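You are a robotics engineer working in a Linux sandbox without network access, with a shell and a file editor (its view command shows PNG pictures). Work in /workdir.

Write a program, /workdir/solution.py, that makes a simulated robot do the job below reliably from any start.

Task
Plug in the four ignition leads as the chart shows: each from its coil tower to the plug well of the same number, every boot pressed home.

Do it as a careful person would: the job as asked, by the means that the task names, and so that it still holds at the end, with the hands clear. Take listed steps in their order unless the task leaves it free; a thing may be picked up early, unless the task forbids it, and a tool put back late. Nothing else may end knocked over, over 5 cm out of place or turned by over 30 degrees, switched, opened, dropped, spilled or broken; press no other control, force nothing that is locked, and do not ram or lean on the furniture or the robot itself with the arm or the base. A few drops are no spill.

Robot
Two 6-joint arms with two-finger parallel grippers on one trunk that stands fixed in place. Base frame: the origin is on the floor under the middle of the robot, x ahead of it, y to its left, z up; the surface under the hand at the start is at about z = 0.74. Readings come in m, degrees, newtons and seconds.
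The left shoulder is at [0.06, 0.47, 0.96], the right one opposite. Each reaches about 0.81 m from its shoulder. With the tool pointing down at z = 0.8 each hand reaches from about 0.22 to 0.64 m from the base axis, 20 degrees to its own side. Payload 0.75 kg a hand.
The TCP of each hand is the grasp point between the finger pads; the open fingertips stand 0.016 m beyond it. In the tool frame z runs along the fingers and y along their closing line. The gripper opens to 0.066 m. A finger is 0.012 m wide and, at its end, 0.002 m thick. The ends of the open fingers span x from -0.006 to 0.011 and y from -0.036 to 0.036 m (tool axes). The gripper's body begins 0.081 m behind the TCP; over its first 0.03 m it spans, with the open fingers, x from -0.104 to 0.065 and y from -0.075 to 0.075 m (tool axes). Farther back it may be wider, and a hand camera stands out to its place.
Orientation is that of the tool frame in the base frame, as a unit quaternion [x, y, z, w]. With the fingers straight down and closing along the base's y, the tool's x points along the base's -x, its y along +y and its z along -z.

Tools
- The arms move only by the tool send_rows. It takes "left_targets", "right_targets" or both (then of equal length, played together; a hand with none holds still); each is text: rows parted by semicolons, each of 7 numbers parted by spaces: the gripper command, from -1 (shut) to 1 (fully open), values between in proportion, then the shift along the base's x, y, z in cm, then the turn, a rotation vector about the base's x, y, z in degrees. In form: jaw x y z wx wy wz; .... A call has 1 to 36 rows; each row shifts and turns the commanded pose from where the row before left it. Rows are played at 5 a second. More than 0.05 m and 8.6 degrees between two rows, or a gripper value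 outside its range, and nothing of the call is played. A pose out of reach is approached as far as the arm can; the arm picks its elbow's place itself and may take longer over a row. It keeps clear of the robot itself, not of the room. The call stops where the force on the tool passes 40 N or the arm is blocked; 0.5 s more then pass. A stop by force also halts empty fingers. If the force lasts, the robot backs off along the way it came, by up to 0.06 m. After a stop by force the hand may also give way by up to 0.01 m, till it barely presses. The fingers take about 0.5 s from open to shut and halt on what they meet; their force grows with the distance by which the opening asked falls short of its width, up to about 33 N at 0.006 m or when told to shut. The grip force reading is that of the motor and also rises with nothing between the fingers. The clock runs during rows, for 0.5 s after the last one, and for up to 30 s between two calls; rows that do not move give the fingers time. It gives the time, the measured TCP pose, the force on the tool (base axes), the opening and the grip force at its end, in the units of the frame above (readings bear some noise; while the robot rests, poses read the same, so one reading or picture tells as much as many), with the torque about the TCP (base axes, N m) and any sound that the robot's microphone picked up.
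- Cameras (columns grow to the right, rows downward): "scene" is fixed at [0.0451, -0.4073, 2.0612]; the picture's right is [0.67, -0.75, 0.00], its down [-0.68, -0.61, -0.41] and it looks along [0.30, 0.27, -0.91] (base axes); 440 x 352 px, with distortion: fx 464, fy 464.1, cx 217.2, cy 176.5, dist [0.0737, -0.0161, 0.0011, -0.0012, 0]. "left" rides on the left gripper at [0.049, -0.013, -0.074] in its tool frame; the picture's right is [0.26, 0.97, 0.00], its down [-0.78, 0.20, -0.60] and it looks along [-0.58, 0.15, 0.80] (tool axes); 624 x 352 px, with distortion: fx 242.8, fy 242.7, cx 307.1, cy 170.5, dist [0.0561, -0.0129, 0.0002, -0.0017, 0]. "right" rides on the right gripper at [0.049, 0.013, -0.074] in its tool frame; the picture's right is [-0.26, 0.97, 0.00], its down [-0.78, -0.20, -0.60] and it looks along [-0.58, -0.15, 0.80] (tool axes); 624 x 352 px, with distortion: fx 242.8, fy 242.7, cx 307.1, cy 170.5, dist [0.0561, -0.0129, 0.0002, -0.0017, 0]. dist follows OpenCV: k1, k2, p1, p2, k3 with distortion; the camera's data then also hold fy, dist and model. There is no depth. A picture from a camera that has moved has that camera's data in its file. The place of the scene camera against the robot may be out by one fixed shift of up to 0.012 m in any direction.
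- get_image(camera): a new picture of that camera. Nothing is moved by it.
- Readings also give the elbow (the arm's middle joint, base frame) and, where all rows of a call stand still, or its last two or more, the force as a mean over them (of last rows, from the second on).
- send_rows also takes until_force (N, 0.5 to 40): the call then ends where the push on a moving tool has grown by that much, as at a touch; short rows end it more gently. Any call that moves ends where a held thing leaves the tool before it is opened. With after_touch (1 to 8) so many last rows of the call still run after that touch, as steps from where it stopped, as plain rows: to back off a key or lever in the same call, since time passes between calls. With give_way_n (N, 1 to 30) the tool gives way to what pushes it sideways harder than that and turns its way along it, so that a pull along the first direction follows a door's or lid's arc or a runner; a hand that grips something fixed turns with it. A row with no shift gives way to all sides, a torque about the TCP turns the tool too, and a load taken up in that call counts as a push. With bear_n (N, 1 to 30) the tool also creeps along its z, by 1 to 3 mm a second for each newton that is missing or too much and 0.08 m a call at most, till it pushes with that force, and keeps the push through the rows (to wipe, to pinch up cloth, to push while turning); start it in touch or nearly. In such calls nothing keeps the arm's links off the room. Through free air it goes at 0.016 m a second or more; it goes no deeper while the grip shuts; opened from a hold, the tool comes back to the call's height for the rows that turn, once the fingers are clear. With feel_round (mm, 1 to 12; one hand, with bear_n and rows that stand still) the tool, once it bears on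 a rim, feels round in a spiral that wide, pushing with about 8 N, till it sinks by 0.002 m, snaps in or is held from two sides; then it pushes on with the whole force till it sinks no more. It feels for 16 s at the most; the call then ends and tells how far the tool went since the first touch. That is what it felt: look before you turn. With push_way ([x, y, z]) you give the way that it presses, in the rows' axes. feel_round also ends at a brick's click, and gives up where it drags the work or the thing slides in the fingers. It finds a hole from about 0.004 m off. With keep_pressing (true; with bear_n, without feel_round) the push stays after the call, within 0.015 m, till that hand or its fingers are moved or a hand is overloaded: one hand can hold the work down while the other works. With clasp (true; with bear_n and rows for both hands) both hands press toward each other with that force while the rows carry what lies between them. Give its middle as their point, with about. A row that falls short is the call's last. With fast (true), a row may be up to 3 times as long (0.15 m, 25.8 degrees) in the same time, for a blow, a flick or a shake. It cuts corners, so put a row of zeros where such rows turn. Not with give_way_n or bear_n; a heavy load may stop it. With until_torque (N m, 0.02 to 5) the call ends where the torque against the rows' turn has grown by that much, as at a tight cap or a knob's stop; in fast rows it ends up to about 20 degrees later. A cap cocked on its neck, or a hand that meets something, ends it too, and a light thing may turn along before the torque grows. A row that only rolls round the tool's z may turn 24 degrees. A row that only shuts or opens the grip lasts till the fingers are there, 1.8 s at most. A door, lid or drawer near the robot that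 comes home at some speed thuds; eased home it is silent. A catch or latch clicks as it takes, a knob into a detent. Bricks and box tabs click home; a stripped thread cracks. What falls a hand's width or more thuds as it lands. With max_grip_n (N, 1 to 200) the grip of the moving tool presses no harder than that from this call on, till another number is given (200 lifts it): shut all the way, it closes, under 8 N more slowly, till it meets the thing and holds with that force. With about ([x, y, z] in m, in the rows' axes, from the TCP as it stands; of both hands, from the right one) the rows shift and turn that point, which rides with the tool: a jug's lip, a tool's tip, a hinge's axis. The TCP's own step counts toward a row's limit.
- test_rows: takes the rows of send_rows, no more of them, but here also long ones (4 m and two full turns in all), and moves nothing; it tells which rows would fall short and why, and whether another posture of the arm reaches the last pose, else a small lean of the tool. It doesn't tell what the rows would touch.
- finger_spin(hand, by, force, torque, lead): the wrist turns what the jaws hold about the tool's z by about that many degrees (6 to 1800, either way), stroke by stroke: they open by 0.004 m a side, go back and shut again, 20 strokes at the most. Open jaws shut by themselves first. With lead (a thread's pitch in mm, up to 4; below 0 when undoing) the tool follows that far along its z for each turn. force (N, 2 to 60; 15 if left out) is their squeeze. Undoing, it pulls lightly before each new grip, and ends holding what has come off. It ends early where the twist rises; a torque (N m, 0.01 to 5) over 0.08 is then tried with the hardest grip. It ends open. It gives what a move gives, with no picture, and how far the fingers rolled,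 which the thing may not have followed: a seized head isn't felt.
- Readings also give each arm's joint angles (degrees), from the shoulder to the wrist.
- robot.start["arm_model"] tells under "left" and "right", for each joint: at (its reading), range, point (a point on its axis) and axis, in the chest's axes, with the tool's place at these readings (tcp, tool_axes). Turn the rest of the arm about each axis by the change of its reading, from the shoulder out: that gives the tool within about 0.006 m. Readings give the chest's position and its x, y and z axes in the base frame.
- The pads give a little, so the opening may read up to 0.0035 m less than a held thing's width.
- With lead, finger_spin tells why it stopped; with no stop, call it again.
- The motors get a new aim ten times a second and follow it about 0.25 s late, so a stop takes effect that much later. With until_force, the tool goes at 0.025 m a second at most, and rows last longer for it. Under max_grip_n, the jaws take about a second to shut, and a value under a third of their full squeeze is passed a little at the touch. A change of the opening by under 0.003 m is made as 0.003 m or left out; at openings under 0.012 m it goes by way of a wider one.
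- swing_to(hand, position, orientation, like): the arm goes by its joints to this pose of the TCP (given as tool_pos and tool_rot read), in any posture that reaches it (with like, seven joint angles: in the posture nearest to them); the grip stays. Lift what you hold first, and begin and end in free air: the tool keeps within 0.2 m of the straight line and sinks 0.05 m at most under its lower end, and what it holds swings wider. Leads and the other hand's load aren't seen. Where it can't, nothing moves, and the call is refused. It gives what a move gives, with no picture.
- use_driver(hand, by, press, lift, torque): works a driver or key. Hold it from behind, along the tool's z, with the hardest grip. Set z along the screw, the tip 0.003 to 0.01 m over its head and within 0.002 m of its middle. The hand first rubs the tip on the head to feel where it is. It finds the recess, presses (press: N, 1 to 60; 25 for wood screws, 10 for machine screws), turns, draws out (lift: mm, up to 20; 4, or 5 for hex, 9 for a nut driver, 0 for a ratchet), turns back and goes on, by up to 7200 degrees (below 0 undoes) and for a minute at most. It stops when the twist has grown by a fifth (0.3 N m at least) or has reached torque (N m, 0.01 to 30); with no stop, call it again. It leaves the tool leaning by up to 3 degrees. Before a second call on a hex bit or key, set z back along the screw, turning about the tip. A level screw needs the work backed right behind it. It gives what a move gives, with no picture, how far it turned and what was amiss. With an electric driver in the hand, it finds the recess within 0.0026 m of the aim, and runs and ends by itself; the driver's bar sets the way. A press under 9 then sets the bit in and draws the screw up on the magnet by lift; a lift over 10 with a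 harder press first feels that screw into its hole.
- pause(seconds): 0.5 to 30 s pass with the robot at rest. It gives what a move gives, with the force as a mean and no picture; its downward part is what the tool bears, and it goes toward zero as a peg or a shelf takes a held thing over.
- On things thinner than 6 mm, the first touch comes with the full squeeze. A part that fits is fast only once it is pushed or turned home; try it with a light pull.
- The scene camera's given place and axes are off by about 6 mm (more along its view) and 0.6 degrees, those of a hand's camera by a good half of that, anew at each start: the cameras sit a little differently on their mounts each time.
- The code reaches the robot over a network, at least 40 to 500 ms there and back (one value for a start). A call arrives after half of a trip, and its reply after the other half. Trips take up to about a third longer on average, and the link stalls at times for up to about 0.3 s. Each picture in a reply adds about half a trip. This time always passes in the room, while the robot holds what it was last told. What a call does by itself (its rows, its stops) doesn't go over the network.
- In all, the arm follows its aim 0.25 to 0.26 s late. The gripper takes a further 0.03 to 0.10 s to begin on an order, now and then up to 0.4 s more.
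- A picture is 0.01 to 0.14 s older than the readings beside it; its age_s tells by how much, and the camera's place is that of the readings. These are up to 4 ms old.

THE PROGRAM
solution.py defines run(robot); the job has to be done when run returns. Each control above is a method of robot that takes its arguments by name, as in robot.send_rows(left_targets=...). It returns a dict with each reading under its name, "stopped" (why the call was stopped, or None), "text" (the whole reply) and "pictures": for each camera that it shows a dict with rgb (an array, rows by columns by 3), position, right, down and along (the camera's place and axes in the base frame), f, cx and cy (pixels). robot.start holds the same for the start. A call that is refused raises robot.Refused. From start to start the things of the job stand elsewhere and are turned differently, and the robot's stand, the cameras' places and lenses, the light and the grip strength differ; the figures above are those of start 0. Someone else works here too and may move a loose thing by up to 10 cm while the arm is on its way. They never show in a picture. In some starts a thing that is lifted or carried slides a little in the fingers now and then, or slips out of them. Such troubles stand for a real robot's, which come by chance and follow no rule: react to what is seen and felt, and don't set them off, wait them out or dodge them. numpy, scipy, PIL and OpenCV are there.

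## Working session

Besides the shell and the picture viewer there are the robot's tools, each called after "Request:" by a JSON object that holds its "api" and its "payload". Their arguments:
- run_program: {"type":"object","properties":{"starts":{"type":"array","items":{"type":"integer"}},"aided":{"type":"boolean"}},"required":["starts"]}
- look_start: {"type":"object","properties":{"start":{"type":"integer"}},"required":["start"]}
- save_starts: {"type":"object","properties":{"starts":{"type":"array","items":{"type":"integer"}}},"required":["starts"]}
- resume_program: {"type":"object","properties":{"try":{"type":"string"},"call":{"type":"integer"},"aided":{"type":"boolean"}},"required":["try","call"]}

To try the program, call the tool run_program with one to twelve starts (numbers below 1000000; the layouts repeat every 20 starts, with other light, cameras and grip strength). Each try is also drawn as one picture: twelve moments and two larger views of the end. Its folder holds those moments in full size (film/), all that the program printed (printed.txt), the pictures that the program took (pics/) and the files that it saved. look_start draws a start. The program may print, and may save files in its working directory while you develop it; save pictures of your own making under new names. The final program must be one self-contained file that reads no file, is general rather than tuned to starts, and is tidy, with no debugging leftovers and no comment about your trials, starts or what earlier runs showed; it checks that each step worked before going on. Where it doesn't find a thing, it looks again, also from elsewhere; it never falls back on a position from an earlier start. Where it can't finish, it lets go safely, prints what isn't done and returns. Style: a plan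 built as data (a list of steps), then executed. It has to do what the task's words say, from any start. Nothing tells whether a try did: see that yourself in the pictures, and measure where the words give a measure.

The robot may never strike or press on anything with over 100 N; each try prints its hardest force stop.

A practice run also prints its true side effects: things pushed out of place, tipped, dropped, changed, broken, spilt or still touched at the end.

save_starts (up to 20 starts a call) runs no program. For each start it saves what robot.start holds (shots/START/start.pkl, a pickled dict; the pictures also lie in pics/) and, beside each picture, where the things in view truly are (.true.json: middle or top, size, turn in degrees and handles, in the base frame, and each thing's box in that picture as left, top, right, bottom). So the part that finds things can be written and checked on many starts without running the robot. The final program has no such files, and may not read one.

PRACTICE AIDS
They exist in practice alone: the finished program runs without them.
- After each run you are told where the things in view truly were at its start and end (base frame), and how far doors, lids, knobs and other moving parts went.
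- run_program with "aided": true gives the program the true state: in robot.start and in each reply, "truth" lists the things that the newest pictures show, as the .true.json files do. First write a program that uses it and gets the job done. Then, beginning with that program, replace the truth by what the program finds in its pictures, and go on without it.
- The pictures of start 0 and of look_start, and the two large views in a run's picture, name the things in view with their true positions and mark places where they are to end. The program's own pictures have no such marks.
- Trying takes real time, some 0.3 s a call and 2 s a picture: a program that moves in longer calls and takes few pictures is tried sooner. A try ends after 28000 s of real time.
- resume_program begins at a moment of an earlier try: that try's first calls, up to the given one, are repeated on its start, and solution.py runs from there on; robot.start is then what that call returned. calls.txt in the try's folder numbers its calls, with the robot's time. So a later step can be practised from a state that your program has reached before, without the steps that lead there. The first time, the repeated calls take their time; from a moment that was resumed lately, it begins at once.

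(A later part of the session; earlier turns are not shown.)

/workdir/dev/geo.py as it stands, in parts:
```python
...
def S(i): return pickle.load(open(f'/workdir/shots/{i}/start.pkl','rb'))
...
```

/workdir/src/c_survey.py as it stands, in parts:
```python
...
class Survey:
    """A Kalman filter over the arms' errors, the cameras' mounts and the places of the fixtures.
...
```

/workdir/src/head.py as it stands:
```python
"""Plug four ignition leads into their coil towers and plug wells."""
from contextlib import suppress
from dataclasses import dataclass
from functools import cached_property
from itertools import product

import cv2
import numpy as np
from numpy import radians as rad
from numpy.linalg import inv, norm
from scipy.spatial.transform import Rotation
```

```bash
cd /workdir && cat src/f_job.py
```

```text
# ---------------------------------------------------------------- grips and room

GRIP_POINT = np.array([0.0025, 0, 0.0075])  # where a held boot's middle sits in the tool
GRIP_ANGLES = rad([52, 46, 60, 68, 76])  # between the fingers and a held boot, the handiest first
OPEN = 0.034
SEATED = 0.019  # height of a seated boot's middle over its socket
GRIPPER = np.vstack(  # points on the open fingers, the body, and the two blocks that stand out from it
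    [list(product([-0.002 - 0.035 * t, 0.007 + 0.03 * t], np.linspace(-1, 1, 5) * (OPEN / 2 + 0.002 + 0.056 * t),
                  [0.016 - 0.097 * t])) for t in np.linspace(0, 1, 7)]
    + [list(product([-0.04, 0, 0.04], np.linspace(-0.075, 0.075, 5), [-0.081, -0.11, -0.14]))]
    + [list(product([-0.104, -0.07, 0.065], [-0.03, 0, 0.03], [-0.081, -0.11]))])


def held_at(angle, point=GRIP_POINT):
    """The frame in the tool of a boot that is held at an angle to the fingers."""
    return pose(point, turn([0, angle, 0]))


def grasp_pose(frame, angle, roll=0.0):
    """The tool pose that takes a boot by its sides, rolled about the boot from straight above."""
    axis = frame[:3, 2] * [1, 1, 0] + UP * min(frame[2, 2], 0)
    return rolled(frame_along(frame[:3, 3], unit(axis + [1e-4, 0, 0])), roll) @ inv(held_at(angle))


def upright(held, heading, middle):
    """The tool pose that holds a boot tip down with its middle at a place."""
    down = -held[:3, 2]
    ahead = unit(UP - down * down[2])
    axes = turn(UP * heading) @ np.array([ahead, np.cross(down, ahead), down])
    return pose(middle - axes @ held[:3, 3], axes)


def box_distance(points, middle, half_size):
    """The least distance of points from an upright box; below zero inside it."""
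    beyond = abs(points - middle) - half_size
    return (norm(np.maximum(beyond, 0), axis=1) + np.minimum(beyond.max(1), 0)).min()


# ---------------------------------------------------------------- the job

COLOURS = {1: "red", 2: "yellow", 3: "green", 4: "blue"}
PARKING = {"left": tool_pose([0.33, 0.44, 1.02], 0, 0), "right": tool_pose([0.33, -0.47, 1.02], 0, 0)}
TRAVEL_HEIGHT = 0.22  # over the table, clear of plugged boots and their cables
FEELING = [0 * UP] * 2 + list(0.0016 * circle(5)) + list(0.003 * circle(8))  # where a tip is tried, round its aim


class Job:
    """What is known of the leads, and the steps that the plan is made of."""

    def __init__(self, robot):
        self.survey = Survey(robot.start)
        self.hands = {name: Hand(robot, name, self.survey) for name in PARKING}
        self.boots = {(n, kind.name): Boot(n, colour, kind) for n, colour in COLOURS.items() for kind in (LONG, SHORT)}

    def socket(self, boot):
        return self.survey.socket(boot.kind.fixture, boot.number)

    # -- getting about

    def raised(self, tool, height=TRAVEL_HEIGHT):
        return shifted(tool, UP * max(self.survey.table + height - tool[2, 3], 0))

    def travel(self, hand, *tools):
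        hand.move(self.raised(hand.pose), self.raised(tools[0]), *tools, stride=0.04)

    def park(self, name):
        hand = self.hands[name]
        if not hand.parked:
            hand.opening = OPEN
            self.travel(hand, PARKING[name])
            hand.parked = True

    def use(self, name):
        """A hand that is free to work, with the other one out of its way."""
        self.park("left" if name == "right" else "right")
        self.hands[name].opening = OPEN
        return self.hands[name]

    def room(self, tool, boot):
        """How well the gripper keeps off the table, the fixtures and the other plugged boots; 1 is enough."""
        points = place(tool, GRIPPER)
        rooms = [1, (points[:, 2].min() - self.survey.table + 0.004) / 0.003]
        for fixture in (COVER, COIL):
            rooms.append(box_distance(points, self.survey.frame(fixture)[:3, 3] - UP / 10, [*fixture.half_size, 0.1]) / 0.006)
        for other in self.boots.values():
            if other.entered and other is not boot:
                rooms.append(box_distance(points, other.frame[:3, 3], [0.011, 0.011, 0.036]) / 0.012)
        return min(rooms)

    # -- finding things

    def view_of(self, name, target, distance, heading, lean):
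        """A picture of a place from about this heading and lean (degrees), if the hand gets there."""
        tool = self.hands[name].viewpoint(target, distance, rad(heading), rad(lean))
        if tool is None:
            return None
        hand = self.use(name)
        try:
            self.travel(hand, tool)
        except Trouble:
            return None
        return hand.look()

    def calibrate(self, name):
        survey = self.survey
        wells = lambda *numbers: np.mean([survey.socket(COVER, n) for n in numbers], 0)
        if name == "left":
            for y in (0.08, 0, 0.16):
                self.view_of(name, [0.55, y, 0.8], 0.34, -10, 20)
                if COVER in survey.found:
                    break
            else:
                raise Trouble("no cover")
            for numbers, *view in (((1, 2), 0.2, -70, 25), ((1, 2), 0.17, 25, 10), ((2,), 0.15, 0, 45), ((2, 3), 0.22, -30, 0)):
                self.view_of(name, wells(*numbers), *view)
        else:
            coil = lambda: survey.frame(COIL)[:3, 3]
            self.view_of(name, coil() + [0, 0.04, 0], 0.25, 15, 15)
            self.view_of(name, wells(4), 0.16, 0, 35)
            self.view_of(name, coil(), 0.16, -40, 10)
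            self.view_of(name, coil(), 0.16, 70, 30)
        dev("calibrated", None, state=survey.state[36:] * 1000, joints=np.degrees(survey.joint_errors(name)))

    def lookouts(self, boot):
        """Places to look at for a boot, each with a heading and a lean, the likeliest first."""
        middle, side = self.survey.frame(COVER)[:3, 3] * [1, 1, 0], 1 if boot.kind is LONG else -1
        likely = middle + ([-0.17, 0.17, 0] if boot.kind is LONG else [-0.13, -0.33, 0])
        if boot.frame is not None:
            yield boot.frame[:3, 3] * [1, 1, 0], -40 * side, 10
        places = [middle + [x, y, 0] for x in (-0.28, -0.17, -0.07, 0.03) for y in (-0.45, -0.2, 0.05, 0.3)]
        yield from [(likely, -60 * side, 10), (likely, 0, 10), (likely, 50 * side, 10)]
        for heading in (0, -60, 60):
            yield from ((spot, heading, 10) for spot in sorted(places, key=lambda spot: norm(spot - likely)))

    def find(self, boot):
        """Look over the table till a loose boot shows."""
        for spot, heading, lean in self.lookouts(boot):
            name = "left" if spot[1] > 0.05 else "right"
            view = self.view_of(name, spot + UP * self.survey.table, 0.29, heading, lean)
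            if view is None:
                continue
            for other in self.boots.values():
                frame, score = search_boot(view, other, self.survey.table, [0], [0])
                if score > 0.3 and not other.entered:
                    other.frame = frame
            frame, score = self.search(view, boot)
            dev("find", boot, score=score, spot=spot, frame=frame)
            if score > 0.2:
                boot.frame = frame
                return
        raise Trouble(f"the {boot} is nowhere to be seen")

    def search(self, view, boot):
        """The likeliest frame of a boot on the table or on a fixture, and its likeness."""
        found = [search_boot(view, boot, self.survey.table)]
        for fixture in (COVER, COIL):
            top = self.survey.frame(fixture)[:3, 3]
            frame, score = search_boot(view, boot, top[2], (-0.02, 0))
            if score and box_distance(frame[None, :3, 3], top, [*fixture.half_size, 0.1]) < 0.015:
                found.append((frame, 0.9 * score))
        return max(found, key=lambda item: item[1])

    def measure(self, hand, boot):
        """Fit the frame of a loose boot to a picture from where the hand is."""
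        view = hand.look()
        frame, score = self.search(view, boot)
        if score < 0.15:
            raise Trouble(f"the {boot} is not where it was")

        def resting(frame):
            return [(frame[2, 3] - boot.kind.height(frame) - self.survey.table) / 0.0015]

        boot.frame, quality = fit_boot(view, boot, frame, frame, np.r_[[0.008] * 3, rad([15, 15])], hints=resting)
        dev("measure", boot, score=score, quality=quality, frame=boot.frame, rest=resting(boot.frame)[0] * 1.5)
        if quality < 0.45:
            raise Trouble(f"the {boot} does not show clearly")

    def measure_held(self, hand, boot, held):
        """The frame in the tool of a held boot, from a picture and from where it was."""
        if not hand.holding:
            raise Trouble(f"the {boot} is not in the fingers")
        view = hand.look()
        expected = view.tool @ frame_along(held[:3, 3], held[:3, 2], -UP)
        frame, score = search_near(view, boot, expected, np.r_[0.002, 0.0005, 0.004, rad([2, 7, 0])])
        frame, quality = fit_boot(view, boot, frame, expected, np.r_[0.003, 0.0005, 0.005, rad([2, 10])], view.opening + 0.001)
        held = inv(view.tool) @ frame
        dev("held", boot, score=score, quality=quality, held=held, roll=np.degrees(fit_boot.last[0][5]), squash=fit_boot.last[0][6], rings=len(view.rings))
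        if quality < 0.5 or (abs(place(inv(held), GRIP_POINT)) > [0.008, 0.008, 0.009]).any():
            raise Trouble(f"the {boot} is not held as it should be")
        return held

    def inspect(self, view, boot):
        """Take from a picture how a boot stands in its socket. Gives whether it shows there."""
        heights = np.arange(-0.003, boot.kind.tip[2] - SEATED, 0.001)
        seat = self.socket(boot) + UP * SEATED
        scores = likeness(view, boot, seat + np.outer(heights, UP), np.outer(heights * 0 - 1, UP))
        start = pose(seat + UP * heights[scores.argmax()], TOOL_DOWN)
        frame, quality = fit_boot(view, boot, start, start, np.r_[0.0006, 0.0006, 0.003, rad([1.5, 1.5])])
        dev("gap", boot, score=scores.max(), quality=quality, gap=frame[2, 3] - seat[2])
        if scores.max() < 0.2 or quality < 0.5:
            return False
        boot.frame, boot.seated = frame, frame[2, 3] - seat[2] < (0.003 if boot.seated else 0)
        return True

    # -- choosing how to hold a boot

    def plug_heading(self, hand, boot, held):
        """The heading from which a hand best plugs a boot in, and how good that is."""
        def merit(heading):
            low, high = (upright(held, heading, self.socket(boot) + UP * height) for height in (SEATED, 0.08))
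            ease = min(hand.ease(low), hand.ease(high)) / rad(15)
            return min(ease, self.room(low, boot)) - 0.1 * abs(heading - boot.kind.heading)

        return max(((merit(heading), heading) for heading in rad(range(-100, 101, 5))))[::-1]

    def grasp_roll(self, hand, boot, angle):
        """The roll about a loose boot at which a hand best takes it, and how good that is."""
        def merit(roll):
            tool = grasp_pose(boot.frame, angle, roll)
            ease = min(hand.ease(tool), hand.ease(shifted(tool, UP * 0.03))) / rad(12)
            return min(ease, self.room(tool, boot)) - 0.6 * abs(roll) * norm(boot.frame[:2, 2])

        return max(((merit(roll), roll) for roll in rad(range(-165, 181, 15))))[::-1]

    def choose_grasp(self, boot):
        """The hand, the grip's angle and the roll with which a boot is best picked up and plugged in."""
        options = []
        for hand, angle in product(self.hands.values(), GRIP_ANGLES):
            roll, merit = self.grasp_roll(hand, boot, angle)
            merit = min(merit, self.plug_heading(hand, boot, held_at(angle))[1])
            options.append((merit - 0.7 * abs(angle - GRIP_ANGLES[0]), hand.name, angle, roll))
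        merit, name, angle, roll = max(options)
        dev("grasp", boot, hand=name, angle=np.degrees(angle), roll=np.degrees(roll), merit=merit)
        return self.use(name), angle, roll

    # -- handling a boot

    def pick_up(self, hand, boot, angle, roll):
        """Take a loose boot and lift it. Gives its frame in the tool."""
        self.travel(hand, shifted(grasp_pose(boot.frame, angle, roll), UP * 0.09))
        self.measure(hand, boot)
        hand.move(shifted(grasp_pose(boot.frame, angle, roll), UP * 0.042), stride=0.02)
        self.measure(hand, boot)
        tool, middle = grasp_pose(boot.frame, angle, roll), boot.frame[:3, 3]
        hand.correct(shifted(tool, UP * 0.032))
        hand.glide(GRIP_POINT, middle + UP * 0.02, 0.0015)
        hand.opening = 0.006 + np.ptp(place(inv(tool) @ boot.frame, BODY)[:, 1])
        for _ in range(7):
            miss = middle - place(hand.pose, GRIP_POINT)
            if miss[2] > -0.001 or hand.force[2] > 8:
                break
            hand.step(GRIP_POINT, np.r_[0.7 * miss[:2], max(miss[2], -0.006)])
        hand.grip(0)
        self.taken_at = hand.pose
        dev("gripped", boot, miss=miss, width=hand.reading("gripper_width"), force=hand.force)
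        if not hand.holding:
            raise Trouble(f"the fingers missed the {boot}")
        held = held_at(angle, place(inv(hand.pose), middle) * [1, 0, 1])
        hand.move(shifted(hand.pose, UP * 0.07), stride=0.02)
        return self.measure_held(hand, boot, held)

    def carry(self, hand, boot, held):
        """Bring a held boot over its socket, tip down. Gives its frame in the tool."""
        heading, merit = self.plug_heading(hand, boot, held)
        dev("carry", boot, heading=np.degrees(heading), merit=merit)
        over = self.socket(boot) + boot.kind.tip
        hover = upright(held, heading, over + UP * 0.028)
        hand.move(self.raised(hand.pose, 0.15), shifted(hover, UP * 0.03 - 0.05 * level(heading)), hover, stride=0.025)
        held = self.measure_held(hand, boot, held)
        hand.correct(upright(held, heading, over + UP * 0.018))
        return held

    def insert(self, hand, boot, held):
        """Lower a held boot into its socket and press it home. If it lands on the rim, try beside that."""
        for offset in FEELING:
            hand.glide(place(held, boot.kind.tip), self.socket(boot) + offset + UP * 0.008, 0.002)
            held = self.measure_held(hand, boot, held)
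            tip, mouth = place(held, boot.kind.tip), self.socket(boot) + offset
            hand.glide(tip, mouth + UP * 0.001, 0.0008)
            self.press(hand, boot, tip, mouth)
            if boot.entered:
                boot.frame = hand.pose @ held
                return
            hand.step(tip, UP * 0.012)
        raise Trouble(f"the {boot} did not find its socket")

    def press(self, hand, boot, tip, mouth):
        """Press a held boot straight down: lightly till its tip is in the socket's mouth, then till it snaps."""
        sag, sunk, hand.snapped = hand.sag, 0.003, False
        for _ in range(45):
            miss, force = mouth - place(hand.pose, tip), hand.force
            boot.entered = miss[2] > 0.0042
            dev("press", boot, miss=miss, force=force, snapped=hand.snapped)
            if hand.snapped or force[2] > 15 and not boot.entered:
                break
            if norm(force) > 35:
                with suppress(Trouble):
                    hand.push(tip, -12 * UP, 0)
                dev("shove", boot, miss=mouth - place(hand.pose, tip), force=hand.force, snapped=hand.snapped)
                break
            if sunk > 0.0015 and force[2] < 6:
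                hand.step(tip, np.r_[0.7 * miss[:2], -0.005 if boot.entered else -0.003])
            else:
                sideways = 0.4 * force[:2] + (0 if boot.entered else 1000 * miss[:2])
                hand.push(tip, np.r_[sideways, -2.5 * (sunk < 0.002)], sunk)
            sunk = (mouth - place(hand.pose, tip) - miss)[2]
        boot.seated = hand.snapped
        hand.play(hand.line(hand.aim, hand.joints + sag))

    def let_go(self, hand):
        hand.grip(OPEN)
        tool = hand.pose
        hand.move(shifted(tool, -0.05 * tool[:3, 2] + UP * 0.01), stride=0.015)

    def put_down(self, hand, tool):
        """Lower a held boot gently to where the tool has this pose."""
        hand.move(self.raised(hand.pose, 0.16), self.raised(tool, 0.16), shifted(tool, UP * 0.03))
        hand.move(shifted(tool, UP * 0.008), stride=0.008)

    def recover(self, boot):
        """Free the hands after trouble; a held boot goes back to where it lay."""
        for hand in self.hands.values():
            if hand.holding and not boot.entered:
                with suppress(Trouble):
                    self.put_down(hand, self.taken_at)
            if not hand.parked:
                with suppress(Trouble):
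                    self.let_go(hand)

    def fetch_and_insert(self, boot):
        self.find(boot)
        hand, angle, roll = self.choose_grasp(boot)
        held = self.pick_up(hand, boot, angle, roll)
        self.insert(hand, boot, self.carry(hand, boot, held))
        return hand

    def press_again(self, boot):
        """Take a boot that stands too high in its socket and press it home."""
        options = [(*self.plug_heading(hand, boot, held_at(angle))[::-1], hand.name, angle)
                   for hand, angle in product(self.hands.values(), GRIP_ANGLES[:2])]
        _, heading, name, angle = max(options)
        hand, middle = self.use(name), boot.frame[:3, 3]
        tool = upright(held_at(angle), heading, middle)
        self.travel(hand, shifted(tool, -0.06 * tool[:3, 2]))
        hand.correct(shifted(tool, -0.035 * tool[:3, 2]))
        for back in (0.025, 0.012, 0, 0):
            hand.step(GRIP_POINT, middle - back * tool[:3, 2] - place(hand.pose, GRIP_POINT))
        hand.grip(0)
        held = self.measure_held(hand, boot, inv(hand.pose) @ boot.frame)
        self.press(hand, boot, place(held, boot.kind.tip), self.socket(boot))
        return hand

    def look_at_socket(self, boot):
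        """Look from several sides whether a boot is in its socket, and how deep."""
        name = "left" if self.socket(boot)[1] > 0.03 else "right"
        for heading in (20, -20, 55, -55):
            view = self.view_of(name, self.socket(boot) + UP * 0.025, 0.16, heading, 40)
            if view and self.inspect(view, boot):
                return
        boot.entered = boot.seated = False

    # -- the steps of the plan

    def plug(self, number, kind):
        """Get one boot home in its socket."""
        boot = self.boots[number, kind]
        for _ in range(5):
            if boot.seated:
                return
            try:
                hand = self.press_again(boot) if boot.entered else self.fetch_and_insert(boot)
                self.survey.filled.add((boot.kind.fixture, number))
                self.let_go(hand)
                if not self.inspect(hand.look(), boot):
                    self.look_at_socket(boot)
            except Trouble as trouble:
                print(f"Trouble: {trouble}.")
                dev("TROUBLE", boot, why=str(trouble)[:110])
                self.recover(boot)
                if boot.entered:
                    self.look_at_socket(boot)
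            dev("done", boot, seated=boot.seated)

    def check(self, number, kind):
        """Look whether a boot is still home, and plug it again if not."""
        boot = self.boots[number, kind]
        if boot.entered:
            self.look_at_socket(boot)
        self.plug(number, kind)


BOOTS = [(number, kind) for number in (1, 3, 4, 2) for kind in ("long", "short")]
PLAN = [
    ("calibrate", "left"),
    ("calibrate", "right"),
    *[("plug", *boot) for boot in BOOTS],
    *[("check", *boot) for boot in sorted(BOOTS, key=lambda boot: boot[::-1])],
    ("park", "left"),
    ("park", "right"),
]


def run(robot):
    job = Job(robot)
    for step, *arguments in PLAN:
        getattr(job, step)(*arguments)
    for boot in job.boots.values():
        if not boot.seated:
            print(f"Not done: the {boot} is not home.")
```

```bash
cd /workdir/dev && cat geo.py | head -30 && ls ../shots | head -50 | tr '\n' ' ' && python - <<'E'
import json,glob,numpy as np
np.set_printoptions(precision=2,suppress=True,linewidth=200)
for s in range(20):
    T={}
    for f in glob.glob(f'/workdir/shots/{s}/**/*.true.json',recursive=True):
        j=json.load(open(f)); 
        for t in (j if isinstance(j,list) else j.get('things',j)): T[t['name']]=t
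    if s==0: print(list(T))
    out=[]
    for kind in('long','short'):
        for c in('red','green','blue','yellow'):
            t=T.get(f'{c} {kind} boot'); l=T.get(f'{c} ignition lead')
            if t and l:
                m=np.array(t['centre']);e=np.array(l['corners'][0 if kind=='long' else 1]);a=m-e
                out.append(f"{m[0]*100:3.0f},{m[1]*100:3.0f},{np.degrees(np.arctan2(a[1],a[0])):4.0f}")
            else: out.append('     -      ')
    cv=[t for n,t in T.items() if 'cover' in n]
    print(s, np.round(np.array(cv[0].get('centre',cv[0].get('top')))[:2]*100) if cv else '', ' |'.join(out))
E
```

```text
import numpy as np, cv2, pickle, json
from scipy.spatial.transform import Rotation as Rot
np.set_printoptions(precision=4,suppress=True,linewidth=200)
def S(i): return pickle.load(open(f'/workdir/shots/{i}/start.pkl','rb'))
def truth(i):
    T={}
    for c in ['scene','left','right']:
        for t in json.load(open(f'/workdir/shots/{i}/pics/000_{c}.true.json'))['things']: T[t['name']]=t
    return T
def KD(p): return np.array([[p['f'],0,p['cx']],[0,p.get('fy',p['f']),p['cy']],[0,0,1.]]), np.array(p.get('dist',[0]*5),float)
def CR(p): return np.column_stack([p['right'],p['down'],p['along']])
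def rays(p,uv):
    K,D=KD(p); n=cv2.undistortPoints(np.array(uv,float).reshape(-1,1,2),K,D).reshape(-1,2)
    d=np.column_stack([n,np.ones(len(n))])@CR(p).T
    return d/np.linalg.norm(d,axis=1,keepdims=True)
def proj(p,X):
    K,D=KD(p); Y=(np.array(X,float).reshape(-1,3)-p['position'])@CR(p)
    return cv2.projectPoints(Y,np.zeros(3),np.zeros(3),K,D)[0].reshape(-1,2)
def onz(p,uv,z):
    d=rays(p,uv); o=np.array(p['position']); return o+d*((z-o[2])/d[:,2])[:,None]
def tri(obs):
    A=np.zeros((3,3));b=np.zeros(3)
    for p,uv in obs:
        d=rays(p,[uv])[0];M=np.eye(3)-np.outer(d,d);A+=M;b+=M@p['position']
    return np.linalg.solve(A,b)
def ortho(p,z,x0,x1,y0,y1,res):
    xs=np.arange(x1,x0,-res);ys=np.arange(y1,y0,-res)
    X,Y=np.meshgrid(xs,ys,indexing='ij')
    uv=proj(p,np.stack([X,Y,X*0+z],-1)).reshape(X.shape+(2,)).astype(np.float32)
    return cv2.remap(p['rgb'],uv[...,0],uv[...,1],cv2.INTER_CUBIC)
0 1 10 11 12 13 14 15 16 17 18 19 2 3 4 5 6 7 8 9 ['red ignition lead', 'red long boot', 'red short boot', 'yellow ignition lead', 'yellow long boot', 'yellow short boot', 'green ignition lead', 'green long boot', 'green short boot', 'blue ignition lead', 'blue long boot', 'blue short boot']
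0   45, 25,  90 | 43, 14,  89 | 35,  9,  89 | 30, 20,  93 | 45,-42, -90 | 42,-32, -92 | 35,-35, -90 | 33,-43, -88
1   41, 36,  90 | 43, 13,  94 | 35, 12,  88 | 30, 16,  97 | 40,-31, -90 | 47,-34, -86 | 34,-32, -88 | 38,-46, -82
2   44, 24,  85 | 47, 12,  88 | 37, 14,  87 | 31, 21,  91 | 38,-43, -96 | 45,-35, -92 | 36,-30, -90 | 32,-42, -90
3   40, 39,  93 | 38, 20,  90 | 31, 21,  88 | 27, 23,  94 | 42,-28, -88 | 38,-27, -90 | 30,-23, -94 | 31,-40, -80
4   40, 22,  90 | 46, 18,  87 | 34, 17,  93 | 30, 25,  90 | 39,-45, -90 | 44,-29, -94 | 36,-27, -86 | 31,-38, -90
5   32, 42,  91 | 40, 21,  91 | 37, 33,  99 | 28, 40,  89 | 33,-25, -90 | 40,-26, -90 | 42,-11, -86 | 26,-23, -92
6   42, 44,  85 | 44, 28,  88 | 36, 30,  89 | 34, 46,  86 | 36,-22, -96 | 42,-19, -92 | 35,-14, -92 | 30,-16, -94
7   45, 35,  85 | 45, 21,  88 | 35, 26,  91 | 31, 37,  91 | 39,-32, -96 | 43,-26, -92 | 37,-18, -88 | 31,-26, -88
8   46, 38,  84 | 47, 27,  86 | 35, 20,  90 | 30, 30,  91 | 40,-29, -96 | 44,-20, -94 | 34,-24, -90 | 32,-32, -90
9   41, 33,  90 | 37, 34,  90 | 31, 26,  91 | 27, 23,  91 | 42,-34, -90 | 38,-13, -88 | 32,-18, -88 | 28,-40, -90
10   38, 28,  97 | 46, 21,  88 | 35, 13,  90 | 30, 27,  90 | 48,-38, -84 | 44,-26, -96 | 35,-31, -92 | 31,-36, -88
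11   38, 26, 104 | 43, 10,  84 | 30, 12,  93 | 26, 16,  90 | 42,-41, -84 | 37,-36,-110 | 32,-32, -88 | 26,-47, -90
12   38, 38,  90 | 44, 18,  89 | 36, 25,  90 | 32, 30,  89 | 38,-29, -90 | 43,-29, -90 | 36,-20, -90 | 30,-33, -92
13   42, 31,  85 | 42, 15,  93 | 36, 20,  90 | 32, 33,  88 | 36,-35, -94 | 45,-32, -88 | 36,-24, -92 | 30,-30, -92
14   40, 30,  87 | 41, 19,  91 | 32, 20,  86 | 26, 26,  93 | 36,-37, -94 | 40,-28, -90 | 32,-24, -84 | 30,-36, -90
15   32, 20,  93 | 40,  7,  89 | 30,  9,  91 | 28, 26,  89 | 34,-47, -88 | 39,-40, -90 | 31,-35, -88 | 26,-37, -92
16   38, 37,  87 | 40, 17,  89 | 31, 20,  87 | 31, 38,  86 | 35,-30, -94 | 39,-30, -92 | 31,-24, -90 | 26,-25, -94
17   32, 35, 101 | 40, 21,  90 | 28, 22,  76 | 26, 31,  91 | 32,-32, -88 | 41,-26, -90 | 29,-21, -74 | 28,-32, -88
18   38, 34,  91 | 42, 10,  93 | 34, 16,  91 | 29, 20,  90 | 40,-33, -88 | 45,-37, -86 | 35,-28, -88 | 29,-43, -90
19   38, 19,  76 | 41,  8,  84 | 32, 16,  90 | 28, 22,  89 | 38,-48, -92 | 41,-39, -88 | 32,-28, -90 | 26,-41, -92
```

```bash
cd /workdir/dev && python - <<'E'
from core import *
s=S(0);sv=Survey(s)
for n,a in sv.arms.items(): print(n,np.degrees(a.low).round(),np.degrees(a.high).round())
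E
python brief.py 16 -a
```

```text
left [-175. -104.   12. -175.    6. -175.] [175.  70. 178. 175. 126. 175.]
right [-175. -104.   12. -175.    6. -175.] [175.  70. 178. 175. 126. 175.]
== 016_start0 checks 1L:0.3 2L:-0.3 3L:-1.5 4L:-0.7 1S:-0.2 2S:-0.8(q0.51 s0.93) 3S:-0.8(q0.53 s0.96) 4S:0.5
 23 1L f1.0 L68 q0.93 q0.93 w13 hd-15 P13(39mm 18N!) g-0.9
 64 1S f0.4 R52 q0.90 q0.91 w13 hd45 P12(17mm 29N!) g-1.1
108 3L f1.0 L68(m0.5) q0.93 q0.92 w13 hd-30 P12(39mm 28N!) g-0.9
150 3S f0.1 f0.3 R68r15(m-0.0) **@154 the short boot 3 (green) is not where it was** NOT
158 3S f0.9 R52 q0.88/dip28 q0.89/dip28 w13 hd45 P8(17mm 24N!) g-0.8
196 4L f0.9 R52 q0.92/rest-2.1 q0.90/rest-2.6 w13 hd-20 P17(40mm 19N!) g-2.5
245 4S f0.3 R52 q0.92/dip35 q0.94/dip36 w18 hd45 **@265 the short boot 4 (blue) is not in the fingers** NOT
269 4S f0.4 R52 q0.90/dip27 q0.89/dip27 w13 hd45 P9(17mm 19N!) g-1.0
312 2L f0.0 f0.0 f0.5 L52 q0.92 q0.93 w13 hd-20 P15(39mm 15N!) g-1.2
360 2S f0.0 f0.0 f0.4 R52 q0.90/rest1.5 q0.92 w13 hd45 P4(3mm 18N) P5(1mm 17N) P6(1mm 21N) P5(-0mm 16N) P14(11mm 36N) SHOVE! g-1.0(q0.68)
== 016_start1 checks 1L:-0.0 2L:-1.0 3L:0.3 4L:1.0 1S:-0.7(q0.62 s1.00) 2S:-0.3(q0.47 s0.76) 2S:0.3(q0.64 s1.00) 3S:-0.7(q0.63 s1.00) 4S:-0.7
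 23 1L f0.0 f0.8 L52 q0.90 q0.92 w13 hd-10 P16(40mm 23N!) g-1.2
 70 1S f0.6 R52 q0.91 q0.92 w13 hd45 P8(18mm 19N!) g-1.0
107 3L f1.0 L68(m0.4) q0.92 q0.92 w13 hd-30 P11(40mm 21N!) g-0.8
147 3S f0.6 R60r15 **@149 the short boot 3 (green) is not where it was** NOT
153 3S f1.0 R60r15(m-0.2) q0.90/dip31 q0.84/dip31 w13 hd45 P13(19mm 27N!) g-1.0
194 4L f0.9 R52 q0.92 q0.92 w13 hd-20 P14(38mm 17N!) g0.8
237 4S f0.1 f0.1 f0.4 R52 q0.90/dip36 q0.91/dip36 w13 hd45 P14(19mm 28N!) g-1.1
285 2L f0.1 f0.0 f0.0 f0.0 f0.0 f0.0 f1.0 L52 q0.91 q0.91 w13 hd-20 P16(40mm 23N!) g-0.8
348 2S f0.0 f0.0 f0.5 R52 q0.90 q0.92 w13 hd45 P5(4mm 16N) P9(17mm 17N!) g-0.4(q0.69)
== 016_start2 checks 1L:-0.4 2L:0.2 3L:-1.1 4L:-0.5 1S:0.2(q0.66 s0.33) 2S:-0.4(q0.46 s0.76) 2S:-0.8(q0.59 s1.00) 3S:-1.1(q0.60 s1.00) 4S:0.7
 23 1L f0.9 L52 q0.93 q0.91 w13 hd-10 P14(40mm 18N!) g-0.9
 68 1S f0.0 f0.3 R52 q0.90 q0.93 w13 hd45 P11(18mm 20N!) g-0.9
112 3L f0.9 R52r-15(m-0.0) q0.92/rest-2.2 q0.92/rest-2.8 w13 hd5 P14(40mm 23N!) g-0.6
159 3S f0.8 R60 q0.89/dip28 q0.89/dip28 w13 hd45 P14(19mm 32N!) g-1.1
204 4L f0.9 R46 q0.92/rest-2.6 q0.92/rest-3.2 w13 hd-20 P14(40mm 19N!) g-1.5
260 4S f1.0 R52 q0.92/dip34 q0.93/dip34 w13 hd45 P8(17mm 13N!) g-0.0
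296 2L f0.0 f0.0 f0.9 L52 q0.89 q0.92 w13 hd-15 P16(39mm 24N!) g0.2
346 2S f0.0 f0.0 f0.5 R52 q0.91 q0.92 w13 hd45 P8(18mm 18N!) g-0.9(q0.66)
== 016_start3 checks 1L:0.2 2L:-0.5 3L:-0.9 4L:0.4 1S:-0.3 2S:0.0(q0.69 s0.67) 3S:0.0(q0.63 s0.84) 4S:-1.4(q0.62 s0.70)
 23 1L f0.3 L60 q0.92 q0.92 w13 hd-5 P15(40mm 20N!) g-0.6
 68 1S f0.5 R76 q0.78 q0.79 w13 hd5 P11(17mm 20N!) g-1.1
110 3L f0.0 f0.8 L52 q0.92 q0.92 w13 hd-15 P16(41mm 29N!) g-1.1
164 3S f0.8 R52 q0.91/dip34 q0.93/dip34 w13 hd55 P10(17mm 15N!) g-0.3
204 4L f0.8 L52 q0.91 q0.92/rest-1.7 w13 hd-20 P16(40mm 15N!) g-1.9
252 4S f0.1 f0.0 f0.2 f0.0 f0.0 f0.5 R52 q0.87/dip36/rest4.2 q0.88/dip37/rest4.0 w13 H[7 0 6] hd50 H[7 0 6] H[7 0 6] P5(1mm 16N) P14(15mm 35N) SHOVE! **@309 the right arm fell short: stopped in row 2 (right hand): the force on ** g-0.5
316 2L f0.0 f0.0 f0.0 f0.0 f0.0 f0.0 f0.9 L52 q0.90 q0.91 w13 hd-10 P16(40mm 25N!) g-0.9
372 2S f0.0 f0.0 f0.0 f0.4 R52 q0.91/rest1.8 q0.92 w13 hd45 P7(18mm 19N!) g-0.7(q0.61)
```

```bash
cd /workdir/dev && python - <<'E'
import pickle,numpy as np
log=pickle.load(open('/workdir/runs/016_start0/log.pkl','rb'))
for k,a,r in log:
    if r and 256<=r.get('n',0)<=267 and k=='send_rows': print(r['n'],r['t'],r['right_gripper_width'],r['right_grasp_force'],np.round(r['right_tool_pos'],3),r['stopped'],len(a['right_targets'].split(';')),r['text'][-100:].replace('\n',' ') if 'heard' in r['text'] else '')
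E
sed -n '/^25[0-9] \|^26[0-9] /p' ../runs/016_start0/dev.txt | cut -c1-200
```

```text
256 343.3 0.0308 0.1 [ 0.403 -0.35   0.772] None 1 
257 344.5 0.0185 33.2 [ 0.402 -0.35   0.771] None 2 
258 346.2 0.0185 32.9 [ 0.396 -0.352  0.835] None 5 
260 351.5 0.0257 33.6 [ 0.579 -0.316  0.872] None 21 
262 352.9 0.0282 32.8 [ 0.584 -0.315  0.863] None 2 
263 353.7 0.0282 33.7 [ 0.584 -0.315  0.857] None 1 
264 354.6 0.0282 32.9 [ 0.587 -0.315  0.854] None 1 
265 355.5 0.0282 32.7 [ 0.584 -0.315  0.851] None 1 
266 356.8 0.0342 0.0 [ 0.583 -0.314  0.851] None 2 
267 358.5 0.0342 0.0 [ 0.554 -0.342  0.881] None 5 
257 gripped 4S miss=[ 0.  -0.6 -0.1] width=18.5 force=[ 1.9 -0.2  2.8]
259 held 4S score=1.0 quality=0.97 held=[2.5 0.1 7.2] ax[ 0.786 -0.006  0.618] roll=45.21 squash=0.67 rings=2
259 carry 4S heading=45.0 merit=1.0
261 held 4S score=1.0 quality=0.93 held=[2.2 0.  7.6] ax[ 0.793 -0.005  0.609] roll=41.11 squash=0.98 rings=0
265 TROUBLE 4S why=the short boot 4 (blue) is not in the fingers
267 done 4S seated=False
269 find 4S score=0.45 spot=[ 0.41 -0.34  0.  ] frame=[ 548.9 -433.8  771.2] ax[ 0.18  -0.847 -0.5  ]
269 grasp 4S hand=right angle=52.0 roll=0.0 merit=1.0
```

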